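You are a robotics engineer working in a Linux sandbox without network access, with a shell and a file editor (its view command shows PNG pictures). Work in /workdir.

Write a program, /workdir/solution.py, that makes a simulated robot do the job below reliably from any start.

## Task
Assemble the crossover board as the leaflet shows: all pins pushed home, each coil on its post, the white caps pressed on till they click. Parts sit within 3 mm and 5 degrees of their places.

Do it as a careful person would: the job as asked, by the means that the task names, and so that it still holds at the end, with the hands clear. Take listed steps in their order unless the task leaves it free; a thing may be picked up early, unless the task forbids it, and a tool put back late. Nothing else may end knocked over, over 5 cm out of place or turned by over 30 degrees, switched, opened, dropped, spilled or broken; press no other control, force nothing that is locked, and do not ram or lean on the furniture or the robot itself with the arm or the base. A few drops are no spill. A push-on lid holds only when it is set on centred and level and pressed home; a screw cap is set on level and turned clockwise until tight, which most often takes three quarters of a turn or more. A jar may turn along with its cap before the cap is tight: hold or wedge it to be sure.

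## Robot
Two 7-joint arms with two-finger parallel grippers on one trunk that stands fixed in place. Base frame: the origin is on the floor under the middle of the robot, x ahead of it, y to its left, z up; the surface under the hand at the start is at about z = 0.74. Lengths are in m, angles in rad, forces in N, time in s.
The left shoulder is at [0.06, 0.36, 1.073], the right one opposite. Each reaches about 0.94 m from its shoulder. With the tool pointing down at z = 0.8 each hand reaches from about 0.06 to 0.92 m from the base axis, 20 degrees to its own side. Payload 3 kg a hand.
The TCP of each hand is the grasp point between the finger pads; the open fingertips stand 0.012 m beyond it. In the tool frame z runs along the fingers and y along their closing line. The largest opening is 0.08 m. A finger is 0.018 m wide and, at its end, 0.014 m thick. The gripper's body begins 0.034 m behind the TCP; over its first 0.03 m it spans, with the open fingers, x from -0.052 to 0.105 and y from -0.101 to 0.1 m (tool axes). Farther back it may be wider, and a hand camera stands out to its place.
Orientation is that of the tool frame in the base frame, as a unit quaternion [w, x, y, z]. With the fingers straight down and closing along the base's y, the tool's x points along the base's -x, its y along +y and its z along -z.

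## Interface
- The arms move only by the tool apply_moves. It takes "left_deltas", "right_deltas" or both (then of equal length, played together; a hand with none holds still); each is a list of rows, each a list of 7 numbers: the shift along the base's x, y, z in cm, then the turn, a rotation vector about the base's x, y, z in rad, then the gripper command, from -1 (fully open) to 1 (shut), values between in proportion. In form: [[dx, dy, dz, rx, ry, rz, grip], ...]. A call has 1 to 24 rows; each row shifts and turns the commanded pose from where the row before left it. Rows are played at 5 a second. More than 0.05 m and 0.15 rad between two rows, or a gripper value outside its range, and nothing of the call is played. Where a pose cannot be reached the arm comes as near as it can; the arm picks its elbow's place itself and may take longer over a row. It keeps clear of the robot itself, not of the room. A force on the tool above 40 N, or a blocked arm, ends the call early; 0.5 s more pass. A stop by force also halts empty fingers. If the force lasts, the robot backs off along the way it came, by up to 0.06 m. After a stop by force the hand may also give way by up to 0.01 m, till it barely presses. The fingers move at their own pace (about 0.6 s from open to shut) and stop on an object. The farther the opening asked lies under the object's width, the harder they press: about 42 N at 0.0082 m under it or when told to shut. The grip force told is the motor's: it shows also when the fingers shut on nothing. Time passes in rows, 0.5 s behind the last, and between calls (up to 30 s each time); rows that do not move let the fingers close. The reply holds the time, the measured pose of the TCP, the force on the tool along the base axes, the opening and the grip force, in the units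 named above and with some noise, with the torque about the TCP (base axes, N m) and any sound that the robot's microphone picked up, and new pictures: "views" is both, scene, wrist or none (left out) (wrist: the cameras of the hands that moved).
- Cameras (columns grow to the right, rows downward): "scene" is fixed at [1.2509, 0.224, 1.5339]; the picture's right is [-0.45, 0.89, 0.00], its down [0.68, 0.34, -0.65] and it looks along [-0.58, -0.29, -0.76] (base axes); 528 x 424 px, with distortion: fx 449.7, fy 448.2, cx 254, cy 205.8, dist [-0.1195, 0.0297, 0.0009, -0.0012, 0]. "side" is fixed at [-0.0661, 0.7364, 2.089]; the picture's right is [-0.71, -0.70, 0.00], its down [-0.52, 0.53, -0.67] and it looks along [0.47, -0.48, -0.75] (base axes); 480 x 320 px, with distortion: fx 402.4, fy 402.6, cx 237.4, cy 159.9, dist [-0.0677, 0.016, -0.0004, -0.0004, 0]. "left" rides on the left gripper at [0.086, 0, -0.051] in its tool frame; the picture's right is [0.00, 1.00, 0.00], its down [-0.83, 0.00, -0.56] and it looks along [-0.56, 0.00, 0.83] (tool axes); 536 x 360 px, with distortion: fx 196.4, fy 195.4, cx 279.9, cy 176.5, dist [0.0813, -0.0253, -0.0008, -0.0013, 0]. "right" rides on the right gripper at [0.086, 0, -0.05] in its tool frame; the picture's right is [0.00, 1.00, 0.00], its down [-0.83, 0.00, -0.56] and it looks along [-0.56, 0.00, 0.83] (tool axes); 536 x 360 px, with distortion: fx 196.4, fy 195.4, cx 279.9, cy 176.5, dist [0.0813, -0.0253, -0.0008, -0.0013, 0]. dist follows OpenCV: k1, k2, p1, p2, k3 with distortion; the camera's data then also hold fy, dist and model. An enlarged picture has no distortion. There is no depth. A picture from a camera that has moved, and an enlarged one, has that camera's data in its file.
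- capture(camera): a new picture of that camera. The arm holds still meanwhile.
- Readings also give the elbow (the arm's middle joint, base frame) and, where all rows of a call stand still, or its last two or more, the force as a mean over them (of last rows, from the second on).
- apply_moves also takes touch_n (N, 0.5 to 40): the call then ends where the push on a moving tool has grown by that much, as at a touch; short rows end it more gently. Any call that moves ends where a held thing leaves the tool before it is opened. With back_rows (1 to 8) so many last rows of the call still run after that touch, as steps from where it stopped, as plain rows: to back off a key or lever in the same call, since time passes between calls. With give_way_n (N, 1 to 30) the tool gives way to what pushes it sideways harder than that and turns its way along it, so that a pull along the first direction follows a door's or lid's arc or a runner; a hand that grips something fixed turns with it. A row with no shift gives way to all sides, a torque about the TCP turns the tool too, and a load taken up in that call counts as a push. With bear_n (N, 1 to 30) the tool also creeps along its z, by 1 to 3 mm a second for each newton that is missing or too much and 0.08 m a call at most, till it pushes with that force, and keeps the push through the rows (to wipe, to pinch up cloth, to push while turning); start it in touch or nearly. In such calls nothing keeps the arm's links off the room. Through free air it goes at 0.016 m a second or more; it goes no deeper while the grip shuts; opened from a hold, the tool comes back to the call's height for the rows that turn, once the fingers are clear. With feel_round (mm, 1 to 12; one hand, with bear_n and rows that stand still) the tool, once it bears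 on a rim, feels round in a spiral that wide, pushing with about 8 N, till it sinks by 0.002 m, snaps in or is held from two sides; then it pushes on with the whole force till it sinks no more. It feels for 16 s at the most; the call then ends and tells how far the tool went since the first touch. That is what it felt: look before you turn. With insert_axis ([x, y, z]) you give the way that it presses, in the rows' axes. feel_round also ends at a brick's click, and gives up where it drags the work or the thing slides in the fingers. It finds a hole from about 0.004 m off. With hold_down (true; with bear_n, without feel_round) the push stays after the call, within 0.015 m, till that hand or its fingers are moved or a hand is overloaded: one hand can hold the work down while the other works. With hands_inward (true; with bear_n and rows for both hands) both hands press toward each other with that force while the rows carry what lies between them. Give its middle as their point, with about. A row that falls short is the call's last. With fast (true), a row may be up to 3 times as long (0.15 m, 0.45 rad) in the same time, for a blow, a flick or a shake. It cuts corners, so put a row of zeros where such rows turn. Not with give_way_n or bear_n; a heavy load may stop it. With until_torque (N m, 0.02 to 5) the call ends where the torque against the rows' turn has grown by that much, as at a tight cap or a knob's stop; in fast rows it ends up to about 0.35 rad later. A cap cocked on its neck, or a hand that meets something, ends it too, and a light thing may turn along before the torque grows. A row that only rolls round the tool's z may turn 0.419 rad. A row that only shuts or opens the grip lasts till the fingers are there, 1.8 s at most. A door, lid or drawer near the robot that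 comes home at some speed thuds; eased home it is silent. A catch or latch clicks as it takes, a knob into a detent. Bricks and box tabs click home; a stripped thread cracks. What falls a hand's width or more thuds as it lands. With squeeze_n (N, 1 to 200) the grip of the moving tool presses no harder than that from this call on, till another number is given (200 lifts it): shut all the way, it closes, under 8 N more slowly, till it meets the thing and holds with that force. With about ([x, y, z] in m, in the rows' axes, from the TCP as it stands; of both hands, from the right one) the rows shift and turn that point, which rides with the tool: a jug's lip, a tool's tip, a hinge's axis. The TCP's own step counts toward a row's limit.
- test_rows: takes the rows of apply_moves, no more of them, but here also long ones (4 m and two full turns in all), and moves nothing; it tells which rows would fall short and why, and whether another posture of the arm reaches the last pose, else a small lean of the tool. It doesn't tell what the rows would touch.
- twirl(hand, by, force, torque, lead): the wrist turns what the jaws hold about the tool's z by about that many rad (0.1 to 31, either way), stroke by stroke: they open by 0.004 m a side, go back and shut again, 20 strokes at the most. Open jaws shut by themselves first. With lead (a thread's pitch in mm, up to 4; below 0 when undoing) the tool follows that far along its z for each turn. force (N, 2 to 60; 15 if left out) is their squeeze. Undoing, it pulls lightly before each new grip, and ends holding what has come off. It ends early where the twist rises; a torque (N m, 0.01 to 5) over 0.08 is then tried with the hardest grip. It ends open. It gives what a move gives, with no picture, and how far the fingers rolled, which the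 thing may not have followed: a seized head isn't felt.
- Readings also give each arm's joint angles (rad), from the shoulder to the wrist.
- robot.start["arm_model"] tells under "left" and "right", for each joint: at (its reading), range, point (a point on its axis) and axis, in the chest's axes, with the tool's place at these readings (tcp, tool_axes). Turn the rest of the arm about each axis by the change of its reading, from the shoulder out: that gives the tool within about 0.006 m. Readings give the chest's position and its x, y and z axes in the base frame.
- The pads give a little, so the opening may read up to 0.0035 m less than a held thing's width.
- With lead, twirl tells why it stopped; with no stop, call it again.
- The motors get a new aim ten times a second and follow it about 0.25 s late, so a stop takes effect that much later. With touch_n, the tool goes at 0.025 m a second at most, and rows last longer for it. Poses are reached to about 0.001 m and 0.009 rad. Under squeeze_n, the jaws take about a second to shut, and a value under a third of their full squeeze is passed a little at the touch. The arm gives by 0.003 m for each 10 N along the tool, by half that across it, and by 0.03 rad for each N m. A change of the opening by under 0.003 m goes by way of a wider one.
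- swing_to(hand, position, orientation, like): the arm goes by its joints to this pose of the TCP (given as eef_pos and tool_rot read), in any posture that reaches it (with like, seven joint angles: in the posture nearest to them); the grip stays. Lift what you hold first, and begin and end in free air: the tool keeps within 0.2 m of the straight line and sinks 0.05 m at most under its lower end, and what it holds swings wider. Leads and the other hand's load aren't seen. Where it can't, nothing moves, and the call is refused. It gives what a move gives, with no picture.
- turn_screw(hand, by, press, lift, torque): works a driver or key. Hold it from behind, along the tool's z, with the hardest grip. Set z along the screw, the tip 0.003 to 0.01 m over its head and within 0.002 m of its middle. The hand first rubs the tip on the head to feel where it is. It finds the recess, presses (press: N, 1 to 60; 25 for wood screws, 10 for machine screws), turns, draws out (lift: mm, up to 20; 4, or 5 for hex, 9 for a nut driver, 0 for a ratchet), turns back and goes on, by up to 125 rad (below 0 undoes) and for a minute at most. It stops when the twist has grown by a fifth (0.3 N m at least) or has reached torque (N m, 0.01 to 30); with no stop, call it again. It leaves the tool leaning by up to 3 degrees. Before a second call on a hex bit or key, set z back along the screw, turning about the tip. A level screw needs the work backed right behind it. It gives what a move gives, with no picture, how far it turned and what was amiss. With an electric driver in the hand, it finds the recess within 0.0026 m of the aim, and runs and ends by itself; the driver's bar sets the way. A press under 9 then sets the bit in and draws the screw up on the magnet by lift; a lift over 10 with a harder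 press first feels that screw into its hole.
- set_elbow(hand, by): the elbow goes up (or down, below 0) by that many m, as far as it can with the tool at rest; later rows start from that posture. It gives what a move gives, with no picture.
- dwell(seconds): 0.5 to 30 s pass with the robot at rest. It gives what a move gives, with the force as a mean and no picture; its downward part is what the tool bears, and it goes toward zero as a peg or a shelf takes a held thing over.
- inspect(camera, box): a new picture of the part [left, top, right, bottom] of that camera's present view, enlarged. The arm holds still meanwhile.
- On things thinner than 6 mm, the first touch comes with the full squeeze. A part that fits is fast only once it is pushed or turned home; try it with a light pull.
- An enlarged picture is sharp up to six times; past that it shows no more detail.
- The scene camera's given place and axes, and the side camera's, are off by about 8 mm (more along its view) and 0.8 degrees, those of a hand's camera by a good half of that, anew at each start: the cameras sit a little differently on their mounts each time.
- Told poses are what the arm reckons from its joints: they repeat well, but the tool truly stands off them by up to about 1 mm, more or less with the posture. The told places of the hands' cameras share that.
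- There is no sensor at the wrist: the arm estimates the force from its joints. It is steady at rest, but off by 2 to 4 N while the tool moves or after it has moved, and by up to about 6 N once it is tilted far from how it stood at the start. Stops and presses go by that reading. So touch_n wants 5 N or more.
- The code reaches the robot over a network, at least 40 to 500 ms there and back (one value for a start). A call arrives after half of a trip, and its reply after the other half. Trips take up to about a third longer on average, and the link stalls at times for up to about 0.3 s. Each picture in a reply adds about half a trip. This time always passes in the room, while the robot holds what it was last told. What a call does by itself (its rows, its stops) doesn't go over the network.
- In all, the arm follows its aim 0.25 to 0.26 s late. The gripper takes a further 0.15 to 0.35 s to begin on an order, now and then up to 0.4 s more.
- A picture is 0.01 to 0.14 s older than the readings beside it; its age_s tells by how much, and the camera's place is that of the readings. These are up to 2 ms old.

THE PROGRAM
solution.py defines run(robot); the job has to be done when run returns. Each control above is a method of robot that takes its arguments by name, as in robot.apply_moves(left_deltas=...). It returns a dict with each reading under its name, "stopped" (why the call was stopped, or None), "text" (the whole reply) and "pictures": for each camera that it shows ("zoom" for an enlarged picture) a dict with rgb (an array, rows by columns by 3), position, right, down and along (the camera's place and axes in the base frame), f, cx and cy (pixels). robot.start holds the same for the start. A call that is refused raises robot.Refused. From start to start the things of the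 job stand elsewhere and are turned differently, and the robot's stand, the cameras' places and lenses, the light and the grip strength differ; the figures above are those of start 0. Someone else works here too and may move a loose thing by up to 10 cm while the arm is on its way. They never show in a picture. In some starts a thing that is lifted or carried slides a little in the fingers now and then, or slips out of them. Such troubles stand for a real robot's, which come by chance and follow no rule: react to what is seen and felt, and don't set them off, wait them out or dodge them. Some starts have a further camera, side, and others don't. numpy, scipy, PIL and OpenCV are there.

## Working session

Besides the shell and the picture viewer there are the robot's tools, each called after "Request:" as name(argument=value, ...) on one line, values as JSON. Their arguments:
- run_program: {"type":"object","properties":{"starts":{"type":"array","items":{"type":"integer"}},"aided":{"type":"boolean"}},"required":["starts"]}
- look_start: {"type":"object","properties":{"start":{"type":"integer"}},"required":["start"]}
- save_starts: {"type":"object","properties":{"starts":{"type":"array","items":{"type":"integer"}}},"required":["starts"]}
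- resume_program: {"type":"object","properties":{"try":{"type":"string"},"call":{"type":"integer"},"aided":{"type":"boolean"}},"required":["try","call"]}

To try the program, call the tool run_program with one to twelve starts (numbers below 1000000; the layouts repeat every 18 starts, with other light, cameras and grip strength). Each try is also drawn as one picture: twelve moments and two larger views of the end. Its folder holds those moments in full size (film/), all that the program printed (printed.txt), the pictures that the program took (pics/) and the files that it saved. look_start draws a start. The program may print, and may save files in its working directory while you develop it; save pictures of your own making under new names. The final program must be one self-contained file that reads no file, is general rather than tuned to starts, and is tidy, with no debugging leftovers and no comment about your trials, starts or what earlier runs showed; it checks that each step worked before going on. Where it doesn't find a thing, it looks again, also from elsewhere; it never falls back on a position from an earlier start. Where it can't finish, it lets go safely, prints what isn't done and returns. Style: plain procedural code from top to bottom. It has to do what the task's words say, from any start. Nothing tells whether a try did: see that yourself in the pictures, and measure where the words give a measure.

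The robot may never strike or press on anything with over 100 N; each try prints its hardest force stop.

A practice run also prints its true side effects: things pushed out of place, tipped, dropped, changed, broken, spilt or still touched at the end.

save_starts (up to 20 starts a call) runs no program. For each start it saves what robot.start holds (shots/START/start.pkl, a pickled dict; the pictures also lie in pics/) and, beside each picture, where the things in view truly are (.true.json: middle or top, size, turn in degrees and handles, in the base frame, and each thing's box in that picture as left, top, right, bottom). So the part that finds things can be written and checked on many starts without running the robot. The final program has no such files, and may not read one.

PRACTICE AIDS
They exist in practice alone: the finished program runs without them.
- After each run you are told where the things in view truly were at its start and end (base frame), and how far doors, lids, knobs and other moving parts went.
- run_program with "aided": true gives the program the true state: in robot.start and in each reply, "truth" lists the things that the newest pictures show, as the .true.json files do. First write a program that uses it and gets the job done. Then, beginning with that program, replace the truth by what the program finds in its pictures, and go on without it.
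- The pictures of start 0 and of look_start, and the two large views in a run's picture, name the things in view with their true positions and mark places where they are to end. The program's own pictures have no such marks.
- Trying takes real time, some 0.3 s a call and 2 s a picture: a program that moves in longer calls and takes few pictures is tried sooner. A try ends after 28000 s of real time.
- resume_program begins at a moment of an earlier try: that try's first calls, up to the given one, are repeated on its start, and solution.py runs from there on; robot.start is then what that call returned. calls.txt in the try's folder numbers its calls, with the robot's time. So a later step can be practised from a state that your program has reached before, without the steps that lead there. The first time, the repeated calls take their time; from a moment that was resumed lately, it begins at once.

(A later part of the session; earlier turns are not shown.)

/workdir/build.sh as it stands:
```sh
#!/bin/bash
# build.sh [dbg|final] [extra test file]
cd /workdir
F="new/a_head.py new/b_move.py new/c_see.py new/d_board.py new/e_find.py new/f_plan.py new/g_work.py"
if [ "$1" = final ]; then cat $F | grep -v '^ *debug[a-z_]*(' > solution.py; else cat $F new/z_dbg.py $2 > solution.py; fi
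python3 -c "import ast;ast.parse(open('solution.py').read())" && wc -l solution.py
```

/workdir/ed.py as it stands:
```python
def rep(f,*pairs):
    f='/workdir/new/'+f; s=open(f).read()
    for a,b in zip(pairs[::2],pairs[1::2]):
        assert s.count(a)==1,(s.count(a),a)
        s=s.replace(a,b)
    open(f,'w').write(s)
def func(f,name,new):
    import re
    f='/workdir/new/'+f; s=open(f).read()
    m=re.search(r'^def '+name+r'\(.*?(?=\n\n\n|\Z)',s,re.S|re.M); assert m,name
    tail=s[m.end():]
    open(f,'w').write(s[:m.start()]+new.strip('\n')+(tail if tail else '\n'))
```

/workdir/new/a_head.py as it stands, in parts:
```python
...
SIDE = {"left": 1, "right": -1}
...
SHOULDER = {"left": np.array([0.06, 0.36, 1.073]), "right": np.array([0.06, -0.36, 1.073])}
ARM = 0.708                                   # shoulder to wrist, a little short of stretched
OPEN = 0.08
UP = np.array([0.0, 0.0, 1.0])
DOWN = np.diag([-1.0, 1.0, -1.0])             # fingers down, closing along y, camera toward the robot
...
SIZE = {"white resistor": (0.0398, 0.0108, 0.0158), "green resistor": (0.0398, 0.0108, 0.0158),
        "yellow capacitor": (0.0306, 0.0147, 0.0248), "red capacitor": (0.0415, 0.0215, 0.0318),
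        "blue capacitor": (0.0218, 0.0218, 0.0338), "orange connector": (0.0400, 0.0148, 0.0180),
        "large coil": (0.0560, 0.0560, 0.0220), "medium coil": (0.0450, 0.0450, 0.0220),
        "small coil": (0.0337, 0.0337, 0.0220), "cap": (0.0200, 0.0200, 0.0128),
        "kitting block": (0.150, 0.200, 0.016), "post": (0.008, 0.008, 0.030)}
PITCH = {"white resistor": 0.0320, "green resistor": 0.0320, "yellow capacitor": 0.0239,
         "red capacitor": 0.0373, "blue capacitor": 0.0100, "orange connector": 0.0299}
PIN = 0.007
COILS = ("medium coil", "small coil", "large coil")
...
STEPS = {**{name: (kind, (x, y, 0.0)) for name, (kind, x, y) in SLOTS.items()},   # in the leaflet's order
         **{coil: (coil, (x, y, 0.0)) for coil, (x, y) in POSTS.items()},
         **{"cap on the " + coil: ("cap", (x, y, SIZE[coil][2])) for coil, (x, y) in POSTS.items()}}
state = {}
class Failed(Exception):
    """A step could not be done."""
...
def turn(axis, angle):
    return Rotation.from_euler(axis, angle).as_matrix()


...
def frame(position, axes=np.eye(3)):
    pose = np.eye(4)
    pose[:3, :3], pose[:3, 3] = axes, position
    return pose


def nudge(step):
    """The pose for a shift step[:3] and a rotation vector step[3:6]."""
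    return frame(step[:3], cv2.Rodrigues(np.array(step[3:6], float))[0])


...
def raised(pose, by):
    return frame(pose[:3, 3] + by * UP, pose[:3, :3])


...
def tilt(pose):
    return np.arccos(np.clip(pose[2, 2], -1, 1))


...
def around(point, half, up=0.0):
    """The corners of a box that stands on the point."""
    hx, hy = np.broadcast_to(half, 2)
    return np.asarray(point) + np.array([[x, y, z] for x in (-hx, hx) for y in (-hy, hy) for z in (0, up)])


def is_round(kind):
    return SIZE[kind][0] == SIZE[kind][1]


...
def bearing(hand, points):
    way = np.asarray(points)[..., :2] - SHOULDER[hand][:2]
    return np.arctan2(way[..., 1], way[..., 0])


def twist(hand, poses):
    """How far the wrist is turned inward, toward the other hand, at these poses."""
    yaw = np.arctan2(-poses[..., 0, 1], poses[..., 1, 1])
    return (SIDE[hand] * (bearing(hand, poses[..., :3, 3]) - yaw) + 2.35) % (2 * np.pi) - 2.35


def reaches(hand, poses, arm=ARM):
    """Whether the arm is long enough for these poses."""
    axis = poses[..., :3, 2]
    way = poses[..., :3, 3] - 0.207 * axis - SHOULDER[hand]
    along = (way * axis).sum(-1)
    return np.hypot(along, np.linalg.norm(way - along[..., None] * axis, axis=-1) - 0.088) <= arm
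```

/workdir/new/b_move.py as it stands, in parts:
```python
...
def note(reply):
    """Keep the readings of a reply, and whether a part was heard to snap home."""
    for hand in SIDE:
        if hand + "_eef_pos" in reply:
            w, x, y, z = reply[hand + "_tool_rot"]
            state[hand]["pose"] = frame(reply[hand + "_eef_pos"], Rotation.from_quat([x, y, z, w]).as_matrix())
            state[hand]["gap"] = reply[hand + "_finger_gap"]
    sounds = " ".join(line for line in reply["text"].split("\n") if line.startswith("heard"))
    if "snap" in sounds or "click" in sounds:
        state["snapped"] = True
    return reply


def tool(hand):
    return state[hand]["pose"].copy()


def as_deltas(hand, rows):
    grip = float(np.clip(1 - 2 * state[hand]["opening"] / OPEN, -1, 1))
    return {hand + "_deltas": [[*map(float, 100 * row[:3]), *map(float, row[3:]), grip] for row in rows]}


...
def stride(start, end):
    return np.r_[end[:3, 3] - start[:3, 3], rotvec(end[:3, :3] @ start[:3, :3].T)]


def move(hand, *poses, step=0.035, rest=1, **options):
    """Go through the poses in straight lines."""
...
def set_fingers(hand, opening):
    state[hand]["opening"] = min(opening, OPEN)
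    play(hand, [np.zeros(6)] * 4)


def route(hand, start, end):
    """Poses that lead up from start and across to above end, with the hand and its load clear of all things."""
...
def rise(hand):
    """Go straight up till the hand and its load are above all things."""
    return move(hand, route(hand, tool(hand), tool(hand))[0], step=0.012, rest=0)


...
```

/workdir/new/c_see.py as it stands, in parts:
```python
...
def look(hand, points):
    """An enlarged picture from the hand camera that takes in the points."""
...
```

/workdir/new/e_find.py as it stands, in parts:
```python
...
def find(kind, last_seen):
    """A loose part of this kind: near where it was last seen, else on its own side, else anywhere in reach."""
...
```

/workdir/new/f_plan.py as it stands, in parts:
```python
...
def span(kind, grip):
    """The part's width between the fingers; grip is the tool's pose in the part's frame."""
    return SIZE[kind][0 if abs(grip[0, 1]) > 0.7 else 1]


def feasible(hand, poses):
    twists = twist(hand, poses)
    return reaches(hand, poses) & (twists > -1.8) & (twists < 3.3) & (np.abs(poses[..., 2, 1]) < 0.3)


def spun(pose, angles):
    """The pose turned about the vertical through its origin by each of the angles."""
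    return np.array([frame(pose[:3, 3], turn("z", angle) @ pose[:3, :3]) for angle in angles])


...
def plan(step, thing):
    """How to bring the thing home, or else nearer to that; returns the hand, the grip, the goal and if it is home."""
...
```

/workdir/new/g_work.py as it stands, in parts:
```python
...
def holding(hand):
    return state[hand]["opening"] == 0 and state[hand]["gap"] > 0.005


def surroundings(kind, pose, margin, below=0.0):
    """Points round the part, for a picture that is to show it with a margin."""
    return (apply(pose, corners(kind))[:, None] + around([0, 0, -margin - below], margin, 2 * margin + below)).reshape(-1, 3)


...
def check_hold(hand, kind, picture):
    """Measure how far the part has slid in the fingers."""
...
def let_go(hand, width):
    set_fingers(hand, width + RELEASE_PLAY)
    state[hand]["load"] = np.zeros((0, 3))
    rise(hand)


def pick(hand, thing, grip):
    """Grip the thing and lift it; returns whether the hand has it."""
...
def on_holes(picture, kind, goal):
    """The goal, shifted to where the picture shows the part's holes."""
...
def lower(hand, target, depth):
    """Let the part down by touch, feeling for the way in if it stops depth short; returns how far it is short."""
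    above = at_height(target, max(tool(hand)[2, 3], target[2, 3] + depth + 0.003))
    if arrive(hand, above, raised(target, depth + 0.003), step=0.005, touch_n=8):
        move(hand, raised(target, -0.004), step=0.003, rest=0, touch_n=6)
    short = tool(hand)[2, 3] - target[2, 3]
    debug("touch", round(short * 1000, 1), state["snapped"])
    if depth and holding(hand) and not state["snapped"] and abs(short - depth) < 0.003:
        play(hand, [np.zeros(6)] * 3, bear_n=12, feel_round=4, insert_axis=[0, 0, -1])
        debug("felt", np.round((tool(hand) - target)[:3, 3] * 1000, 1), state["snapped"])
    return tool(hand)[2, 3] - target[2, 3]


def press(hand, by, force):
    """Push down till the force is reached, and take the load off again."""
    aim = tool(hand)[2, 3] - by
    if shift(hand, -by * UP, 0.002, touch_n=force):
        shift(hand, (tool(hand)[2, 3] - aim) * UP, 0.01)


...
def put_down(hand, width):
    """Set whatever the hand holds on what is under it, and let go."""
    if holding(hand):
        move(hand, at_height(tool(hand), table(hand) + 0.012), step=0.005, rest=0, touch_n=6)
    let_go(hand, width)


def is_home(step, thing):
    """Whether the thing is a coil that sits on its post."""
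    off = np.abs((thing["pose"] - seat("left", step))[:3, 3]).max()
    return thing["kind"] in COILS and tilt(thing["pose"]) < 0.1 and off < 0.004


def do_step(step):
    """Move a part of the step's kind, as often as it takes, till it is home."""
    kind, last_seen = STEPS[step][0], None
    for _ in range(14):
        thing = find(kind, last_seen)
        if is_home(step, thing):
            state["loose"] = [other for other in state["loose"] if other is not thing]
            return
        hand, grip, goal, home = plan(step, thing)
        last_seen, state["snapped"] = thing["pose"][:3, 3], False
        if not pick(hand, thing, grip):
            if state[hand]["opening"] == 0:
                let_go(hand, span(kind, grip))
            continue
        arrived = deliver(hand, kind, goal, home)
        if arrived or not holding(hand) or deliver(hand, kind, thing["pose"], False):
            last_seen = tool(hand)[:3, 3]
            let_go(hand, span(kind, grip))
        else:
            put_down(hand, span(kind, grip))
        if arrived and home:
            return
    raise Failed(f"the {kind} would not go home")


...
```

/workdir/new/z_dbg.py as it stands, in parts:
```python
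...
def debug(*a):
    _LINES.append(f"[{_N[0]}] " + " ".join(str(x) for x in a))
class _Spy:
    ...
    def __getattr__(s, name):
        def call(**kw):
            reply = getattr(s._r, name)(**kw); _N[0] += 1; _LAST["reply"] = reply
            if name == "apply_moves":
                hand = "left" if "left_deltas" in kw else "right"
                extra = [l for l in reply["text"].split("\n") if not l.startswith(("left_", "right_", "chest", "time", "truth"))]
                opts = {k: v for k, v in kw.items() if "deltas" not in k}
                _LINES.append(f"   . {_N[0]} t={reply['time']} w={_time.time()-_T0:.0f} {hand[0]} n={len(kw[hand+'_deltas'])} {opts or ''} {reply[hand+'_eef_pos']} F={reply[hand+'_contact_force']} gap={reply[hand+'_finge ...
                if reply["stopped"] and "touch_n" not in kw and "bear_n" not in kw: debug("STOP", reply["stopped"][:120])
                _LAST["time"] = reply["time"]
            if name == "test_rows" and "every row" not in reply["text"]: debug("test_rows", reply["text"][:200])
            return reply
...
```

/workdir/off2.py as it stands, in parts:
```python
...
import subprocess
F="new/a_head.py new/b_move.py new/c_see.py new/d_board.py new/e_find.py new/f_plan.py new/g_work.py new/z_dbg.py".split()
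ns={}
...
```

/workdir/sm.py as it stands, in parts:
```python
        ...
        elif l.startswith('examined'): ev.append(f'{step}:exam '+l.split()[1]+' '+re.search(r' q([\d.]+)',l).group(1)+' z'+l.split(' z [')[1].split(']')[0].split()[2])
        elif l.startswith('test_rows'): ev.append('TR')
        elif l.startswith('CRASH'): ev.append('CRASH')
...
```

```bash
cd /workdir; cat ed.py; python3 - <<'E'
from ed import *
rep('new/a_head.py','''ARM = 0.708                                   # shoulder to wrist, a little short of stretched
''','''ARM = 0.708                                   # shoulder to wrist, a little short of stretched
WRIST = 0.207                                 # from the wrist to the TCP
''','''def reaches(hand, poses, arm=ARM):
    """Whether the arm is long enough for these poses."""
    axis = poses[..., :3, 2]
    way = poses[..., :3, 3] - 0.207 * axis - SHOULDER[hand]
''','''def wrist(poses):
    return poses[..., :3, 3] - WRIST * poses[..., :3, 2]


def reaches(hand, poses, arm=ARM):
    """Whether the arm is long enough for these poses."""
    axis, way = poses[..., :3, 2], wrist(poses) - SHOULDER[hand]
''')
rep('new/b_move.py','''            state[hand]["gap"] = reply[hand + "_finger_gap"]
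''','''            state[hand].update(gap=reply[hand + "_finger_gap"], elbow=np.array(reply[hand + "_elbow"]))
''')
func('new/b_move.py','play','''def tuck_elbow(hand):
    """Raise the elbow if it has swung aside, where it could meet the room."""
    outward = SIDE[hand] * turn("z", bearing(hand, wrist(tool(hand))))[:, 1]
    if not -0.10 < (state[hand]["elbow"] - SHOULDER[hand]) @ outward < 0.04:
        note(state["robot"].set_elbow(hand=hand, by=0.3))


def play(hand, rows, **options):
    """Play rows of shift and rotation vector, in calls that swing the elbow little; returns whether they all ran."""
    rows = np.array(rows)
    while len(rows):
        sweeps = np.abs(rows[:24, 5]) + 2 * np.hypot(*rows[:24, :2].T)
        swings = np.cumsum(np.hypot(*rows[:24, 3:5].T) + (0.1 + np.hypot(*tool(hand)[:2, 2])) * sweeps)
        count = max((swings <= 0.25).sum(), 1)
        if note(state["robot"].apply_moves(**as_deltas(hand, rows[:count]), **options))["stopped"]:
            return False
        if swings[count - 1] > 0.04 and not options:
            tuck_elbow(hand)
        rows = rows[count:]
    return True
''')
func('new/f_plan.py','feasible','''def feasible(hand, poses):
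    """Whether the arm can take these poses without standing far out to its side."""
    twists, outboard = twist(hand, poses), SIDE[hand] * (wrist(poses) - SHOULDER[hand])[..., 1]
    return reaches(hand, poses) & (twists > -1.8) & (twists < 3.3) & (outboard < 0.12) & (np.abs(poses[..., 2, 1]) < 0.3)
''')
rep('new/z_dbg.py','''gap={reply[hand+'_finger_gap']} ''','''gap={reply[hand+'_finger_gap']} elb={reply[hand+'_elbow'][1]:.2f} q6={reply[hand+'_joint angles'][5]:.2f} ''',
'''if not l.startswith(("left_", "right_", "chest", "time", "truth"))]''','''if not l.startswith(("left", "right", "chest", "time", "truth"))  or "reach" in l]''',
'''            if name == "test_rows"''','''            if name == "set_elbow": _LINES.append(f"   . {_N[0]} t={reply['time']} ELBOW {kw['hand'][0]} {reply[kw['hand']+'_eef_pos']} {reply[kw['hand']+'_elbow']} {reply['stopped']}")
            if name == "test_rows"''')
E
grep -n "pressed" runs/013_*/trace.txt | awk '{print $3,$4}' | sort | uniq -c | sort -k1nr | head -5; grep -h -B1 "pressed" runs/013_*/trace.txt | grep "touch_n': 20" | cut -c1-150 | head -20; grep -h "touch_n': 20" runs/013_*/trace.txt | cut -c1-330 | sed 's/[a-z]* joints allow[^|]*//' | head -30
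```

```text
def rep(f,*pairs):
    f='/workdir/new/'+f; s=open(f).read()
    for a,b in zip(pairs[::2],pairs[1::2]):
        assert s.count(a)==1,(s.count(a),a)
        s=s.replace(a,b)
    open(f,'w').write(s)
def func(f,name,new):
    import re
    f='/workdir/new/'+f; s=open(f).read()
    m=re.search(r'^def '+name+r'\(.*?(?=\n\n\n|\Z)',s,re.S|re.M); assert m,name
    tail=s[m.end():]
    open(f,'w').write(s[:m.start()]+new.strip('\n')+(tail if tail else '\n'))
     11 -0.3 False
      7 1.1 True
      6 3.9 True
      5 3.2 True
      4 -0.7 False
   . 246 t=444.5 w=678 r n=6 {'touch_n': 20} [0.7914, -0.0951, 0.7904] F=[1.8, -1.4, 3.8] gap=0.0191 right joints allow a turn about the tool's z of: 
   . 268 t=484.2 w=759 l n=6 {'touch_n': 20} [0.7917, 0.0846, 0.7898] F=[-2.4, 0.4, 3.2] gap=0.019 left joints allow a turn about the tool's z of: [3.
   . 238 t=395.3 w=624 r n=6 {'touch_n': 20} [0.7926, -0.0939, 0.7901] F=[0.5, -0.5, 4.4] gap=0.0187 right joints allow a turn about the tool's z of: 
   . 45 t=84.7 w=102 r n=6 {'touch_n': 20} [0.7368, 0.0842, 0.7698] F=[-3.8, -0.4, 11.1] gap=0.0104 | heard: snap
   . 64 t=120.1 w=153 r n=7 {'touch_n': 20} [0.7372, -0.0031, 0.7682] F=[-7.9, -3.6, 14.7] gap=0.0104 | heard: snap
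   . 104 t=198.3 w=271 r n=6 {'touch_n': 20} [0.6918, 0.0431, 0.7892] F=[-2.7, 1.4, 13.6] gap=0.0139 
   . 717 t=1366.7 w=1850 r n=6 {'touch_n': 20} [0.6906, 0.0948, 0.7681] F=[-1.6, -0.9, 10.7] gap=0.0216 | heard: snap
   . 789 t=1514.9 w=2040 r n=6 {'touch_n': 20} [0.7929, -0.0929, 0.7876] F=[-6.0, -2.3, 17.8] gap=0.0189 | heard: snap
   . 808 t=1552.0 w=2104 l n=6 {'touch_n': 20} [0.7927, -0.0059, 0.7904] F=[-7.2, 2.0, 16.3] gap=0.019 | heard: snap
   . 826 t=1582.8 w=2151 l n=6 {'touch_n': 20} [0.7925, 0.0834, 0.7896] F=[-7.3, 2.0, 16.7] gap=0.0194 | heard: snap
   . 64 t=110.5 w=145 r n=7 {'touch_n': 20} [0.7368, -0.005, 0.7666] F=[-2.3, 0.2, 12.2] gap=0.0103 | heard: snap
   . 151 t=265.9 w=387 r n=7 {'touch_n': 20} [0.6912, -0.0012, 0.7661] F=[-2.1, -2.3, 15.6] gap=0.0212 | heard: snap
   . 171 t=299.9 w=441 r n=7 {'touch_n': 20} [0.6903, 0.0934, 0.7667] F=[-1.2, -2.9, 12.3] gap=0.0216 | heard: snap
   . 246 t=444.5 w=678 r n=6 {'touch_n': 20} [0.7914, -0.0951, 0.7904] F=[1.8, -1.4, 3.8] gap=0.0191 | heard: snap | stopped in row 6 (right hand): the force on the tool changed by as much as was asked; the commanded pose now lies on the row's line, as far along as
   . 264 t=477.9 w=730 l n=6 {'touch_n': 20} [0.7917, -0.0058, 0.7902] F=[-2.6, 0.7, 13.8] gap=0.0187 | heard: snap
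   . 284 t=508.2 w=788 l n=5 {'touch_n': 20} [0.7911, 0.0852, 0.7897] F=[-6.0, 2.9, 16.0] gap=0.0191 | heard: snap
   . 44 t=81.8 w=101 r n=6 {'touch_n': 20} [0.7372, 0.0841, 0.7693] F=[-5.0, 0.2, 8.2] gap=0.0105 | heard: snap
   . 78 t=148.6 w=208 r n=7 {'touch_n': 20} [0.7374, -0.0933, 0.7681] F=[-5.8, -0.2, 10.9] gap=0.0105 | heard: snap
   . 435 t=867.1 w=1143 r n=6 {'touch_n': 20} [0.6916, -0.044, 0.7738] F=[-4.7, -1.7, 13.1] gap=0.0143 | heard: snap | hardest press of base, trunk or arm so far: 161 N | stops so far: 38
   . 455 t=900.9 w=1179 r n=7 {'touch_n': 20} [0.6917, -0.1, 0.7745] F=[-5.6, -2.6, 14.8] gap=0.0143 | heard: snap | hardest press of base, trunk or arm so far: 161 N | stops so far: 38
   . 472 t=933.0 w=1215 r n=6 {'touch_n': 20} [0.6918, -0.0008, 0.7687] F=[-0.7, -0.6, 10.0] gap=0.0213 | heard: snap | hardest press of base, trunk or arm so far: 161 N | stops so far: 38
   . 488 t=964.7 w=1255 r n=7 {'touch_n': 20} [0.6905, 0.0944, 0.7683] F=[-4.6, -1.0, 13.0] gap=0.0217 | heard: snap | hardest press of base, trunk or arm so far: 161 N | stops so far: 38
   . 561 t=1121.8 w=1442 l n=7 {'touch_n': 20} [0.7926, -0.0969, 0.7921] F=[0.4, 0.1, 10.9] gap=0.0189 | heard: snap | hardest press of base, trunk or arm so far: 161 N | stops so far: 38
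   . 583 t=1158.4 w=1490 l n=6 {'touch_n': 20} [0.7928, -0.0068, 0.7901] F=[-4.6, 2.8, 12.8] gap=0.0189 | heard: snap | hardest press of base, trunk or arm so far: 161 N | stops so far: 38
   . 602 t=1190.5 w=1530 l n=5 {'touch_n': 20} [0.7925, 0.0825, 0.7896] F=[-4.2, -0.4, 13.5] gap=0.0192 | heard: snap | hardest press of base, trunk or arm so far: 161 N | stops so far: 38
   . 43 t=70.7 w=94 r n=7 {'touch_n': 20} [0.7363, 0.0863, 0.7691] F=[-10.2, -2.9, 10.4] gap=0.0102 | heard: snap
   . 60 t=100.6 w=150 r n=6 {'touch_n': 20} [0.7367, -0.0042, 0.7676] F=[-0.9, -1.2, 11.5] gap=0.0102 | heard: snap
   . 77 t=129.7 w=189 r n=7 {'touch_n': 20} [0.7368, -0.0947, 0.7667] F=[-2.2, -0.2, 11.5] gap=0.0102 | heard: snap
   . 93 t=158.5 w=230 r n=6 {'touch_n': 20} [0.6904, 0.0417, 0.7675] F=[-4.2, -0.3, 10.7] gap=0.0144 | heard: snap
   . 113 t=190.8 w=273 r n=7 {'touch_n': 20} [0.6899, -0.0459, 0.7733] F=[-5.6, -2.0, 13.3] gap=0.0142 | heard: snap
   . 151 t=252.6 w=361 r n=6 {'touch_n': 20} [0.6907, -0.0013, 0.7728] F=[-2.3, -1.9, 12.7] gap=0.0212 | heard: snap
   . 188 t=319.3 w=453 r n=6 {'touch_n': 20} [0.69, 0.0941, 0.7677] F=[-3.9, -3.5, 12.8] gap=0.0215 | heard: snap
   . 262 t=456.1 w=674 r n=6 {'touch_n': 20} [0.791, -0.0947, 0.7899] F=[-7.4, -3.1, 17.1] gap=0.0189 | heard: snapTraceback (most recent call last):
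  File "<stdin>", line 2, in <module>
  File "/workdir/ed.py", line 2, in rep
    f='/workdir/new/'+f; s=open(f).read()
                           ~~~~^^^
FileNotFoundError: [Errno 2] No such file or directory: '/workdir/new/new/a_head.py'
```

```bash
cd /workdir; python3 - <<'E'
from ed import *
rep('a_head.py','''ARM = 0.708                                   # shoulder to wrist, a little short of stretched
''','''ARM = 0.708                                   # shoulder to wrist, a little short of stretched
WRIST = 0.207                                 # from the wrist to the TCP
''','''def reaches(hand, poses, arm=ARM):
    """Whether the arm is long enough for these poses."""
    axis = poses[..., :3, 2]
    way = poses[..., :3, 3] - 0.207 * axis - SHOULDER[hand]
''','''def wrist(poses):
    return poses[..., :3, 3] - WRIST * poses[..., :3, 2]


def reaches(hand, poses, arm=ARM):
    """Whether the arm is long enough for these poses."""
    axis, way = poses[..., :3, 2], wrist(poses) - SHOULDER[hand]
''')
rep('b_move.py','''            state[hand]["gap"] = reply[hand + "_finger_gap"]
''','''            state[hand].update(gap=reply[hand + "_finger_gap"], elbow=np.array(reply[hand + "_elbow"]))
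''')
func('b_move.py','play','''def tuck_elbow(hand):
    """Raise the elbow if it has swung aside, where it could meet the room."""
    outward = SIDE[hand] * turn("z", bearing(hand, wrist(tool(hand))))[:, 1]
    if not -0.10 < (state[hand]["elbow"] - SHOULDER[hand]) @ outward < 0.04:
        note(state["robot"].set_elbow(hand=hand, by=0.3))


def play(hand, rows, **options):
    """Play rows of shift and rotation vector, in calls that swing the elbow little; returns whether they all ran."""
    rows = np.array(rows)
    while len(rows):
        sweeps = np.abs(rows[:24, 5]) + 2 * np.hypot(*rows[:24, :2].T)
        swings = np.cumsum(np.hypot(*rows[:24, 3:5].T) + (0.1 + np.hypot(*tool(hand)[:2, 2])) * sweeps)
        count = max((swings <= 0.25).sum(), 1)
        if note(state["robot"].apply_moves(**as_deltas(hand, rows[:count]), **options))["stopped"]:
            return False
        if swings[count - 1] > 0.04 and not options:
            tuck_elbow(hand)
        rows = rows[count:]
    return True
''')
func('f_plan.py','feasible','''def feasible(hand, poses):
    """Whether the arm can take these poses without standing far out to its side."""
    twists, outboard = twist(hand, poses), SIDE[hand] * (wrist(poses) - SHOULDER[hand])[..., 1]
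    return reaches(hand, poses) & (twists > -1.8) & (twists < 3.3) & (outboard < 0.12) & (np.abs(poses[..., 2, 1]) < 0.3)
''')
rep('z_dbg.py','''gap={reply[hand+'_finger_gap']} ''','''gap={reply[hand+'_finger_gap']} elb={reply[hand+'_elbow'][1]:.2f} q6={reply[hand+'_joint angles'][5]:.2f} ''',
'''if not l.startswith(("left_", "right_", "chest", "time", "truth"))]''','''if not l.startswith(("left", "right", "chest", "time", "truth")) or "reach" in l]''',
'''            if name == "test_rows"''','''            if name == "set_elbow": _LINES.append(f"   . {_N[0]} t={reply['time']} ELBOW {kw['hand'][0]} {reply[kw['hand']+'_eef_pos']} {reply[kw['hand']+'_elbow']} {reply['stopped']}")
            if name == "test_rows"''')
E
grep -h "out of reach" runs/013_*/trace.txt | sed 's/[a-z]* joints allow[^|]*//' | cut -c1-260 | head; grep -c "out of reach" runs/013_*/trace.txt; grep -h "stopped in" runs/013_*/trace.txt | sed 's/.*stopped in row [0-9]* ([a-z ]*): //' | cut -c1-50 | sort | uniq -c;  grep -h "heard" runs/013_*/trace.txt | sed 's/.*heard/heard/;s/|.*//' | sort | uniq -c
```

```text
   . 379 t=742.4 w=974 r n=3 {'bear_n': 12, 'feel_round': 4, 'insert_axis': [0, 0, -1]} [0.6751, -0.2855, 0.7786] F=[0.0, -0.4, -0.9] gap=0.0304 right hand out of reach, approached as far as the arm can: row 3 (row 3: joint 6 at its end (1 is at the shoulder);
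   . 385 t=768.7 w=1028 r n=3 {'bear_n': 12, 'feel_round': 4, 'insert_axis': [0, 0, -1]} [0.6778, -0.2842, 0.7815] F=[0.0, 1.7, 8.7] gap=0.0304 right hand out of reach, approached as far as the arm can: row 3 (row 3: joint 6 at its end (1 is at the shoulder); 
   . 392 t=785.5 w=1055 r n=3 {'bear_n': 12, 'feel_round': 4, 'insert_axis': [0, 0, -1]} [0.6769, -0.2879, 0.7759] F=[-0.5, 2.1, -1.0] gap=0.0304 right hand out of reach, approached as far as the arm can: row 3 (row 3: joint 6 at its end (1 is at the shoulder)
runs/013_start200/trace.txt:0
runs/013_start201/trace.txt:0
runs/013_start202/trace.txt:3
runs/013_start203/trace.txt:0
runs/013_start204/trace.txt:0
runs/013_start205/trace.txt:0
runs/013_start206/trace.txt:0
runs/013_start207/trace.txt:0
runs/013_start208/trace.txt:0
runs/013_start209/trace.txt:0
      1 it sa
      1 it sank and bears ag
     50 it sank and bears again, or is held from two sides
      3 the arm was blocked (forearm on somethi
     15 the arm was blocked (forearm on somethin
      5 the arm was blocked (forearm on something
      1 the arm was blocked (forearm on something 
     21 the arm was blocked (forearm on something outside)
      1 the arm was blocked; the commanded pose
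      3 the arm was blocked; the commanded pose 
      3 the arm was blocked; the commanded pose i
      1 the arm was blocked; the commanded pose is
      5 the arm was blocked; the commanded pose is now the
    211 the force on the tool changed by as much as was as
      4 the held thing left the tool; the commanded pose i
     56 heard: snap
     54 heard: snap 
```

```bash
cd /workdir; python3 - <<'E'
from ed import *
rep('g_work.py','''move(hand, raised(target, -0.004), step=0.003, rest=0, touch_n=6)''','''move(hand, raised(target, -0.02), step=0.003, rest=0, touch_n=6)''')
func('g_work.py','deliver','''def press_home(hand, kind, goal, short):
    """Press the part, which has found its way in, the rest of the way; returns how far it stays short."""
    if kind not in COILS or short > 0.001:
        press(hand, max(short, 0) + 0.009, 10 if kind in COILS else 20)
    if kind not in COILS and not state["snapped"]:
        press(hand, 0.025, 30)
    if not state["snapped"]:
        check_hold(hand, kind, look(hand, surroundings(kind, goal, 0.008)))
    return (tool(hand) @ state[hand]["hold"] - goal)[2, 3]


def deliver(hand, kind, goal, home):
    """Set the held part into the goal, and press if that is its home; returns how far it is short, or None if not in."""
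    arm, gripped = state[hand], state[hand]["hold"]
    upright = tilt(goal) < 0.3
    depth = PIN if kind in PITCH and upright else 0.0 if not home else 0.008 if kind == "cap" else SIZE["post"][2]
    blind = is_round(kind) and kind in PITCH and upright
    holes = home and kind in PITCH
    for swing in (0.0, 0.1, -0.1, 0.2, -0.2) if blind else (0.0, 0.0, 0.0):
        aim = spun(goal, [swing])[0]
        if not move(hand, *route(hand, tool(hand), aim @ np.linalg.inv(arm["hold"]))) or not holding(hand):
            return None
        shown = surroundings(kind, tool(hand) @ arm["hold"], 0.004, 0.6 * SIZE[kind][2])
        picture = look(hand, np.vstack([shown, around(goal[:3, 3], 0.026)]) if holes else shown)
        check_hold(hand, kind, picture)
        if home and np.linalg.norm((arm["hold"] - gripped)[:3, 3]) > 0.006:
            return None
        if holes:
            aim = spun(on_holes(picture, kind, goal), [swing])[0]
        short = lower(hand, aim @ np.linalg.inv(arm["hold"]), depth)
        if home and holding(hand) and not state["snapped"] and short < depth - 0.003:
            short = press_home(hand, kind, goal, short)
            debug("pressed", round(short * 1000, 1), state["snapped"])
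        if state["snapped"] or holding(hand) and short < max(depth - 0.003, 0.003):
            return short
        rise(hand)
    return None
''')
func('g_work.py','do_step','''def do_step(step):
    """Move a part of the step's kind, as often as it takes, till it is home."""
    kind, last_seen = STEPS[step][0], None
    for _ in range(14):
        thing = find(kind, last_seen)
        if is_home(step, thing):
            state["loose"] = [other for other in state["loose"] if other is not thing]
            return
        hand, grip, goal, home = plan(step, thing)
        last_seen, state["snapped"] = thing["pose"][:3, 3], False
        if not pick(hand, thing, grip):
            if state[hand]["opening"] == 0:
                let_go(hand, span(kind, grip))
            continue
        short = deliver(hand, kind, goal, home)
        if short is None and holding(hand) and deliver(hand, kind, thing["pose"], False) is None:
            put_down(hand, span(kind, grip))
        else:
            let_go(hand, span(kind, grip))
        last_seen = tool(hand)[:3, 3]
        if home and short is not None and (short < 0.003 if kind in COILS else state["snapped"]):
            return
    raise Failed(f"the {kind} would not go home")
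''')
E
cat > new/x_drop.py <<'E'


# ---- fault injection for practice
_deliver = deliver
_DROPS = {}
def deliver(hand, kind, goal, home):
    if not _DROPS:
        rng = np.random.default_rng(int(abs(state["robot"].start["pictures"]["left"]["f"]) * 1000) + int(state["robot"].start["pictures"]["left"]["rgb"].sum()) % 100000)
        names = list(STEPS)
        for k in rng.choice(len(names), 3, replace=False): _DROPS[names[k]] = rng.uniform(0.0, 1.0)
        debug("DROPS", {k: round(v, 2) for k, v in _DROPS.items()})
    step = list(STEPS)[len(state["done"])]
    if home and _DROPS.get(step) is not None:
        way = route(hand, tool(hand), goal @ np.linalg.inv(state[hand]["hold"]))
        row = stride(way[0], way[-1]) * _DROPS[step]; _DROPS[step] = None
        move(hand, way[0], frame(way[0][:3, 3] + row[:3], nudge(row)[:3, :3] @ way[0][:3, :3]), rest=0)
        debug("DROP", step, np.round(tool(hand)[:3, 3], 3))
        set_fingers(hand, state[hand]["gap"] + 0.004); set_fingers(hand, 0.0)
        return None
    return _deliver(hand, kind, goal, home)
E
sed -i "s/elif l.startswith('test_rows')/elif l.startswith('DROP '): ev.append(f'{step}:DROP')\n        elif l.startswith('test_rows')/" sm.py
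./build.sh dbg new/x_drop.py
```

```text
1327 solution.py
```

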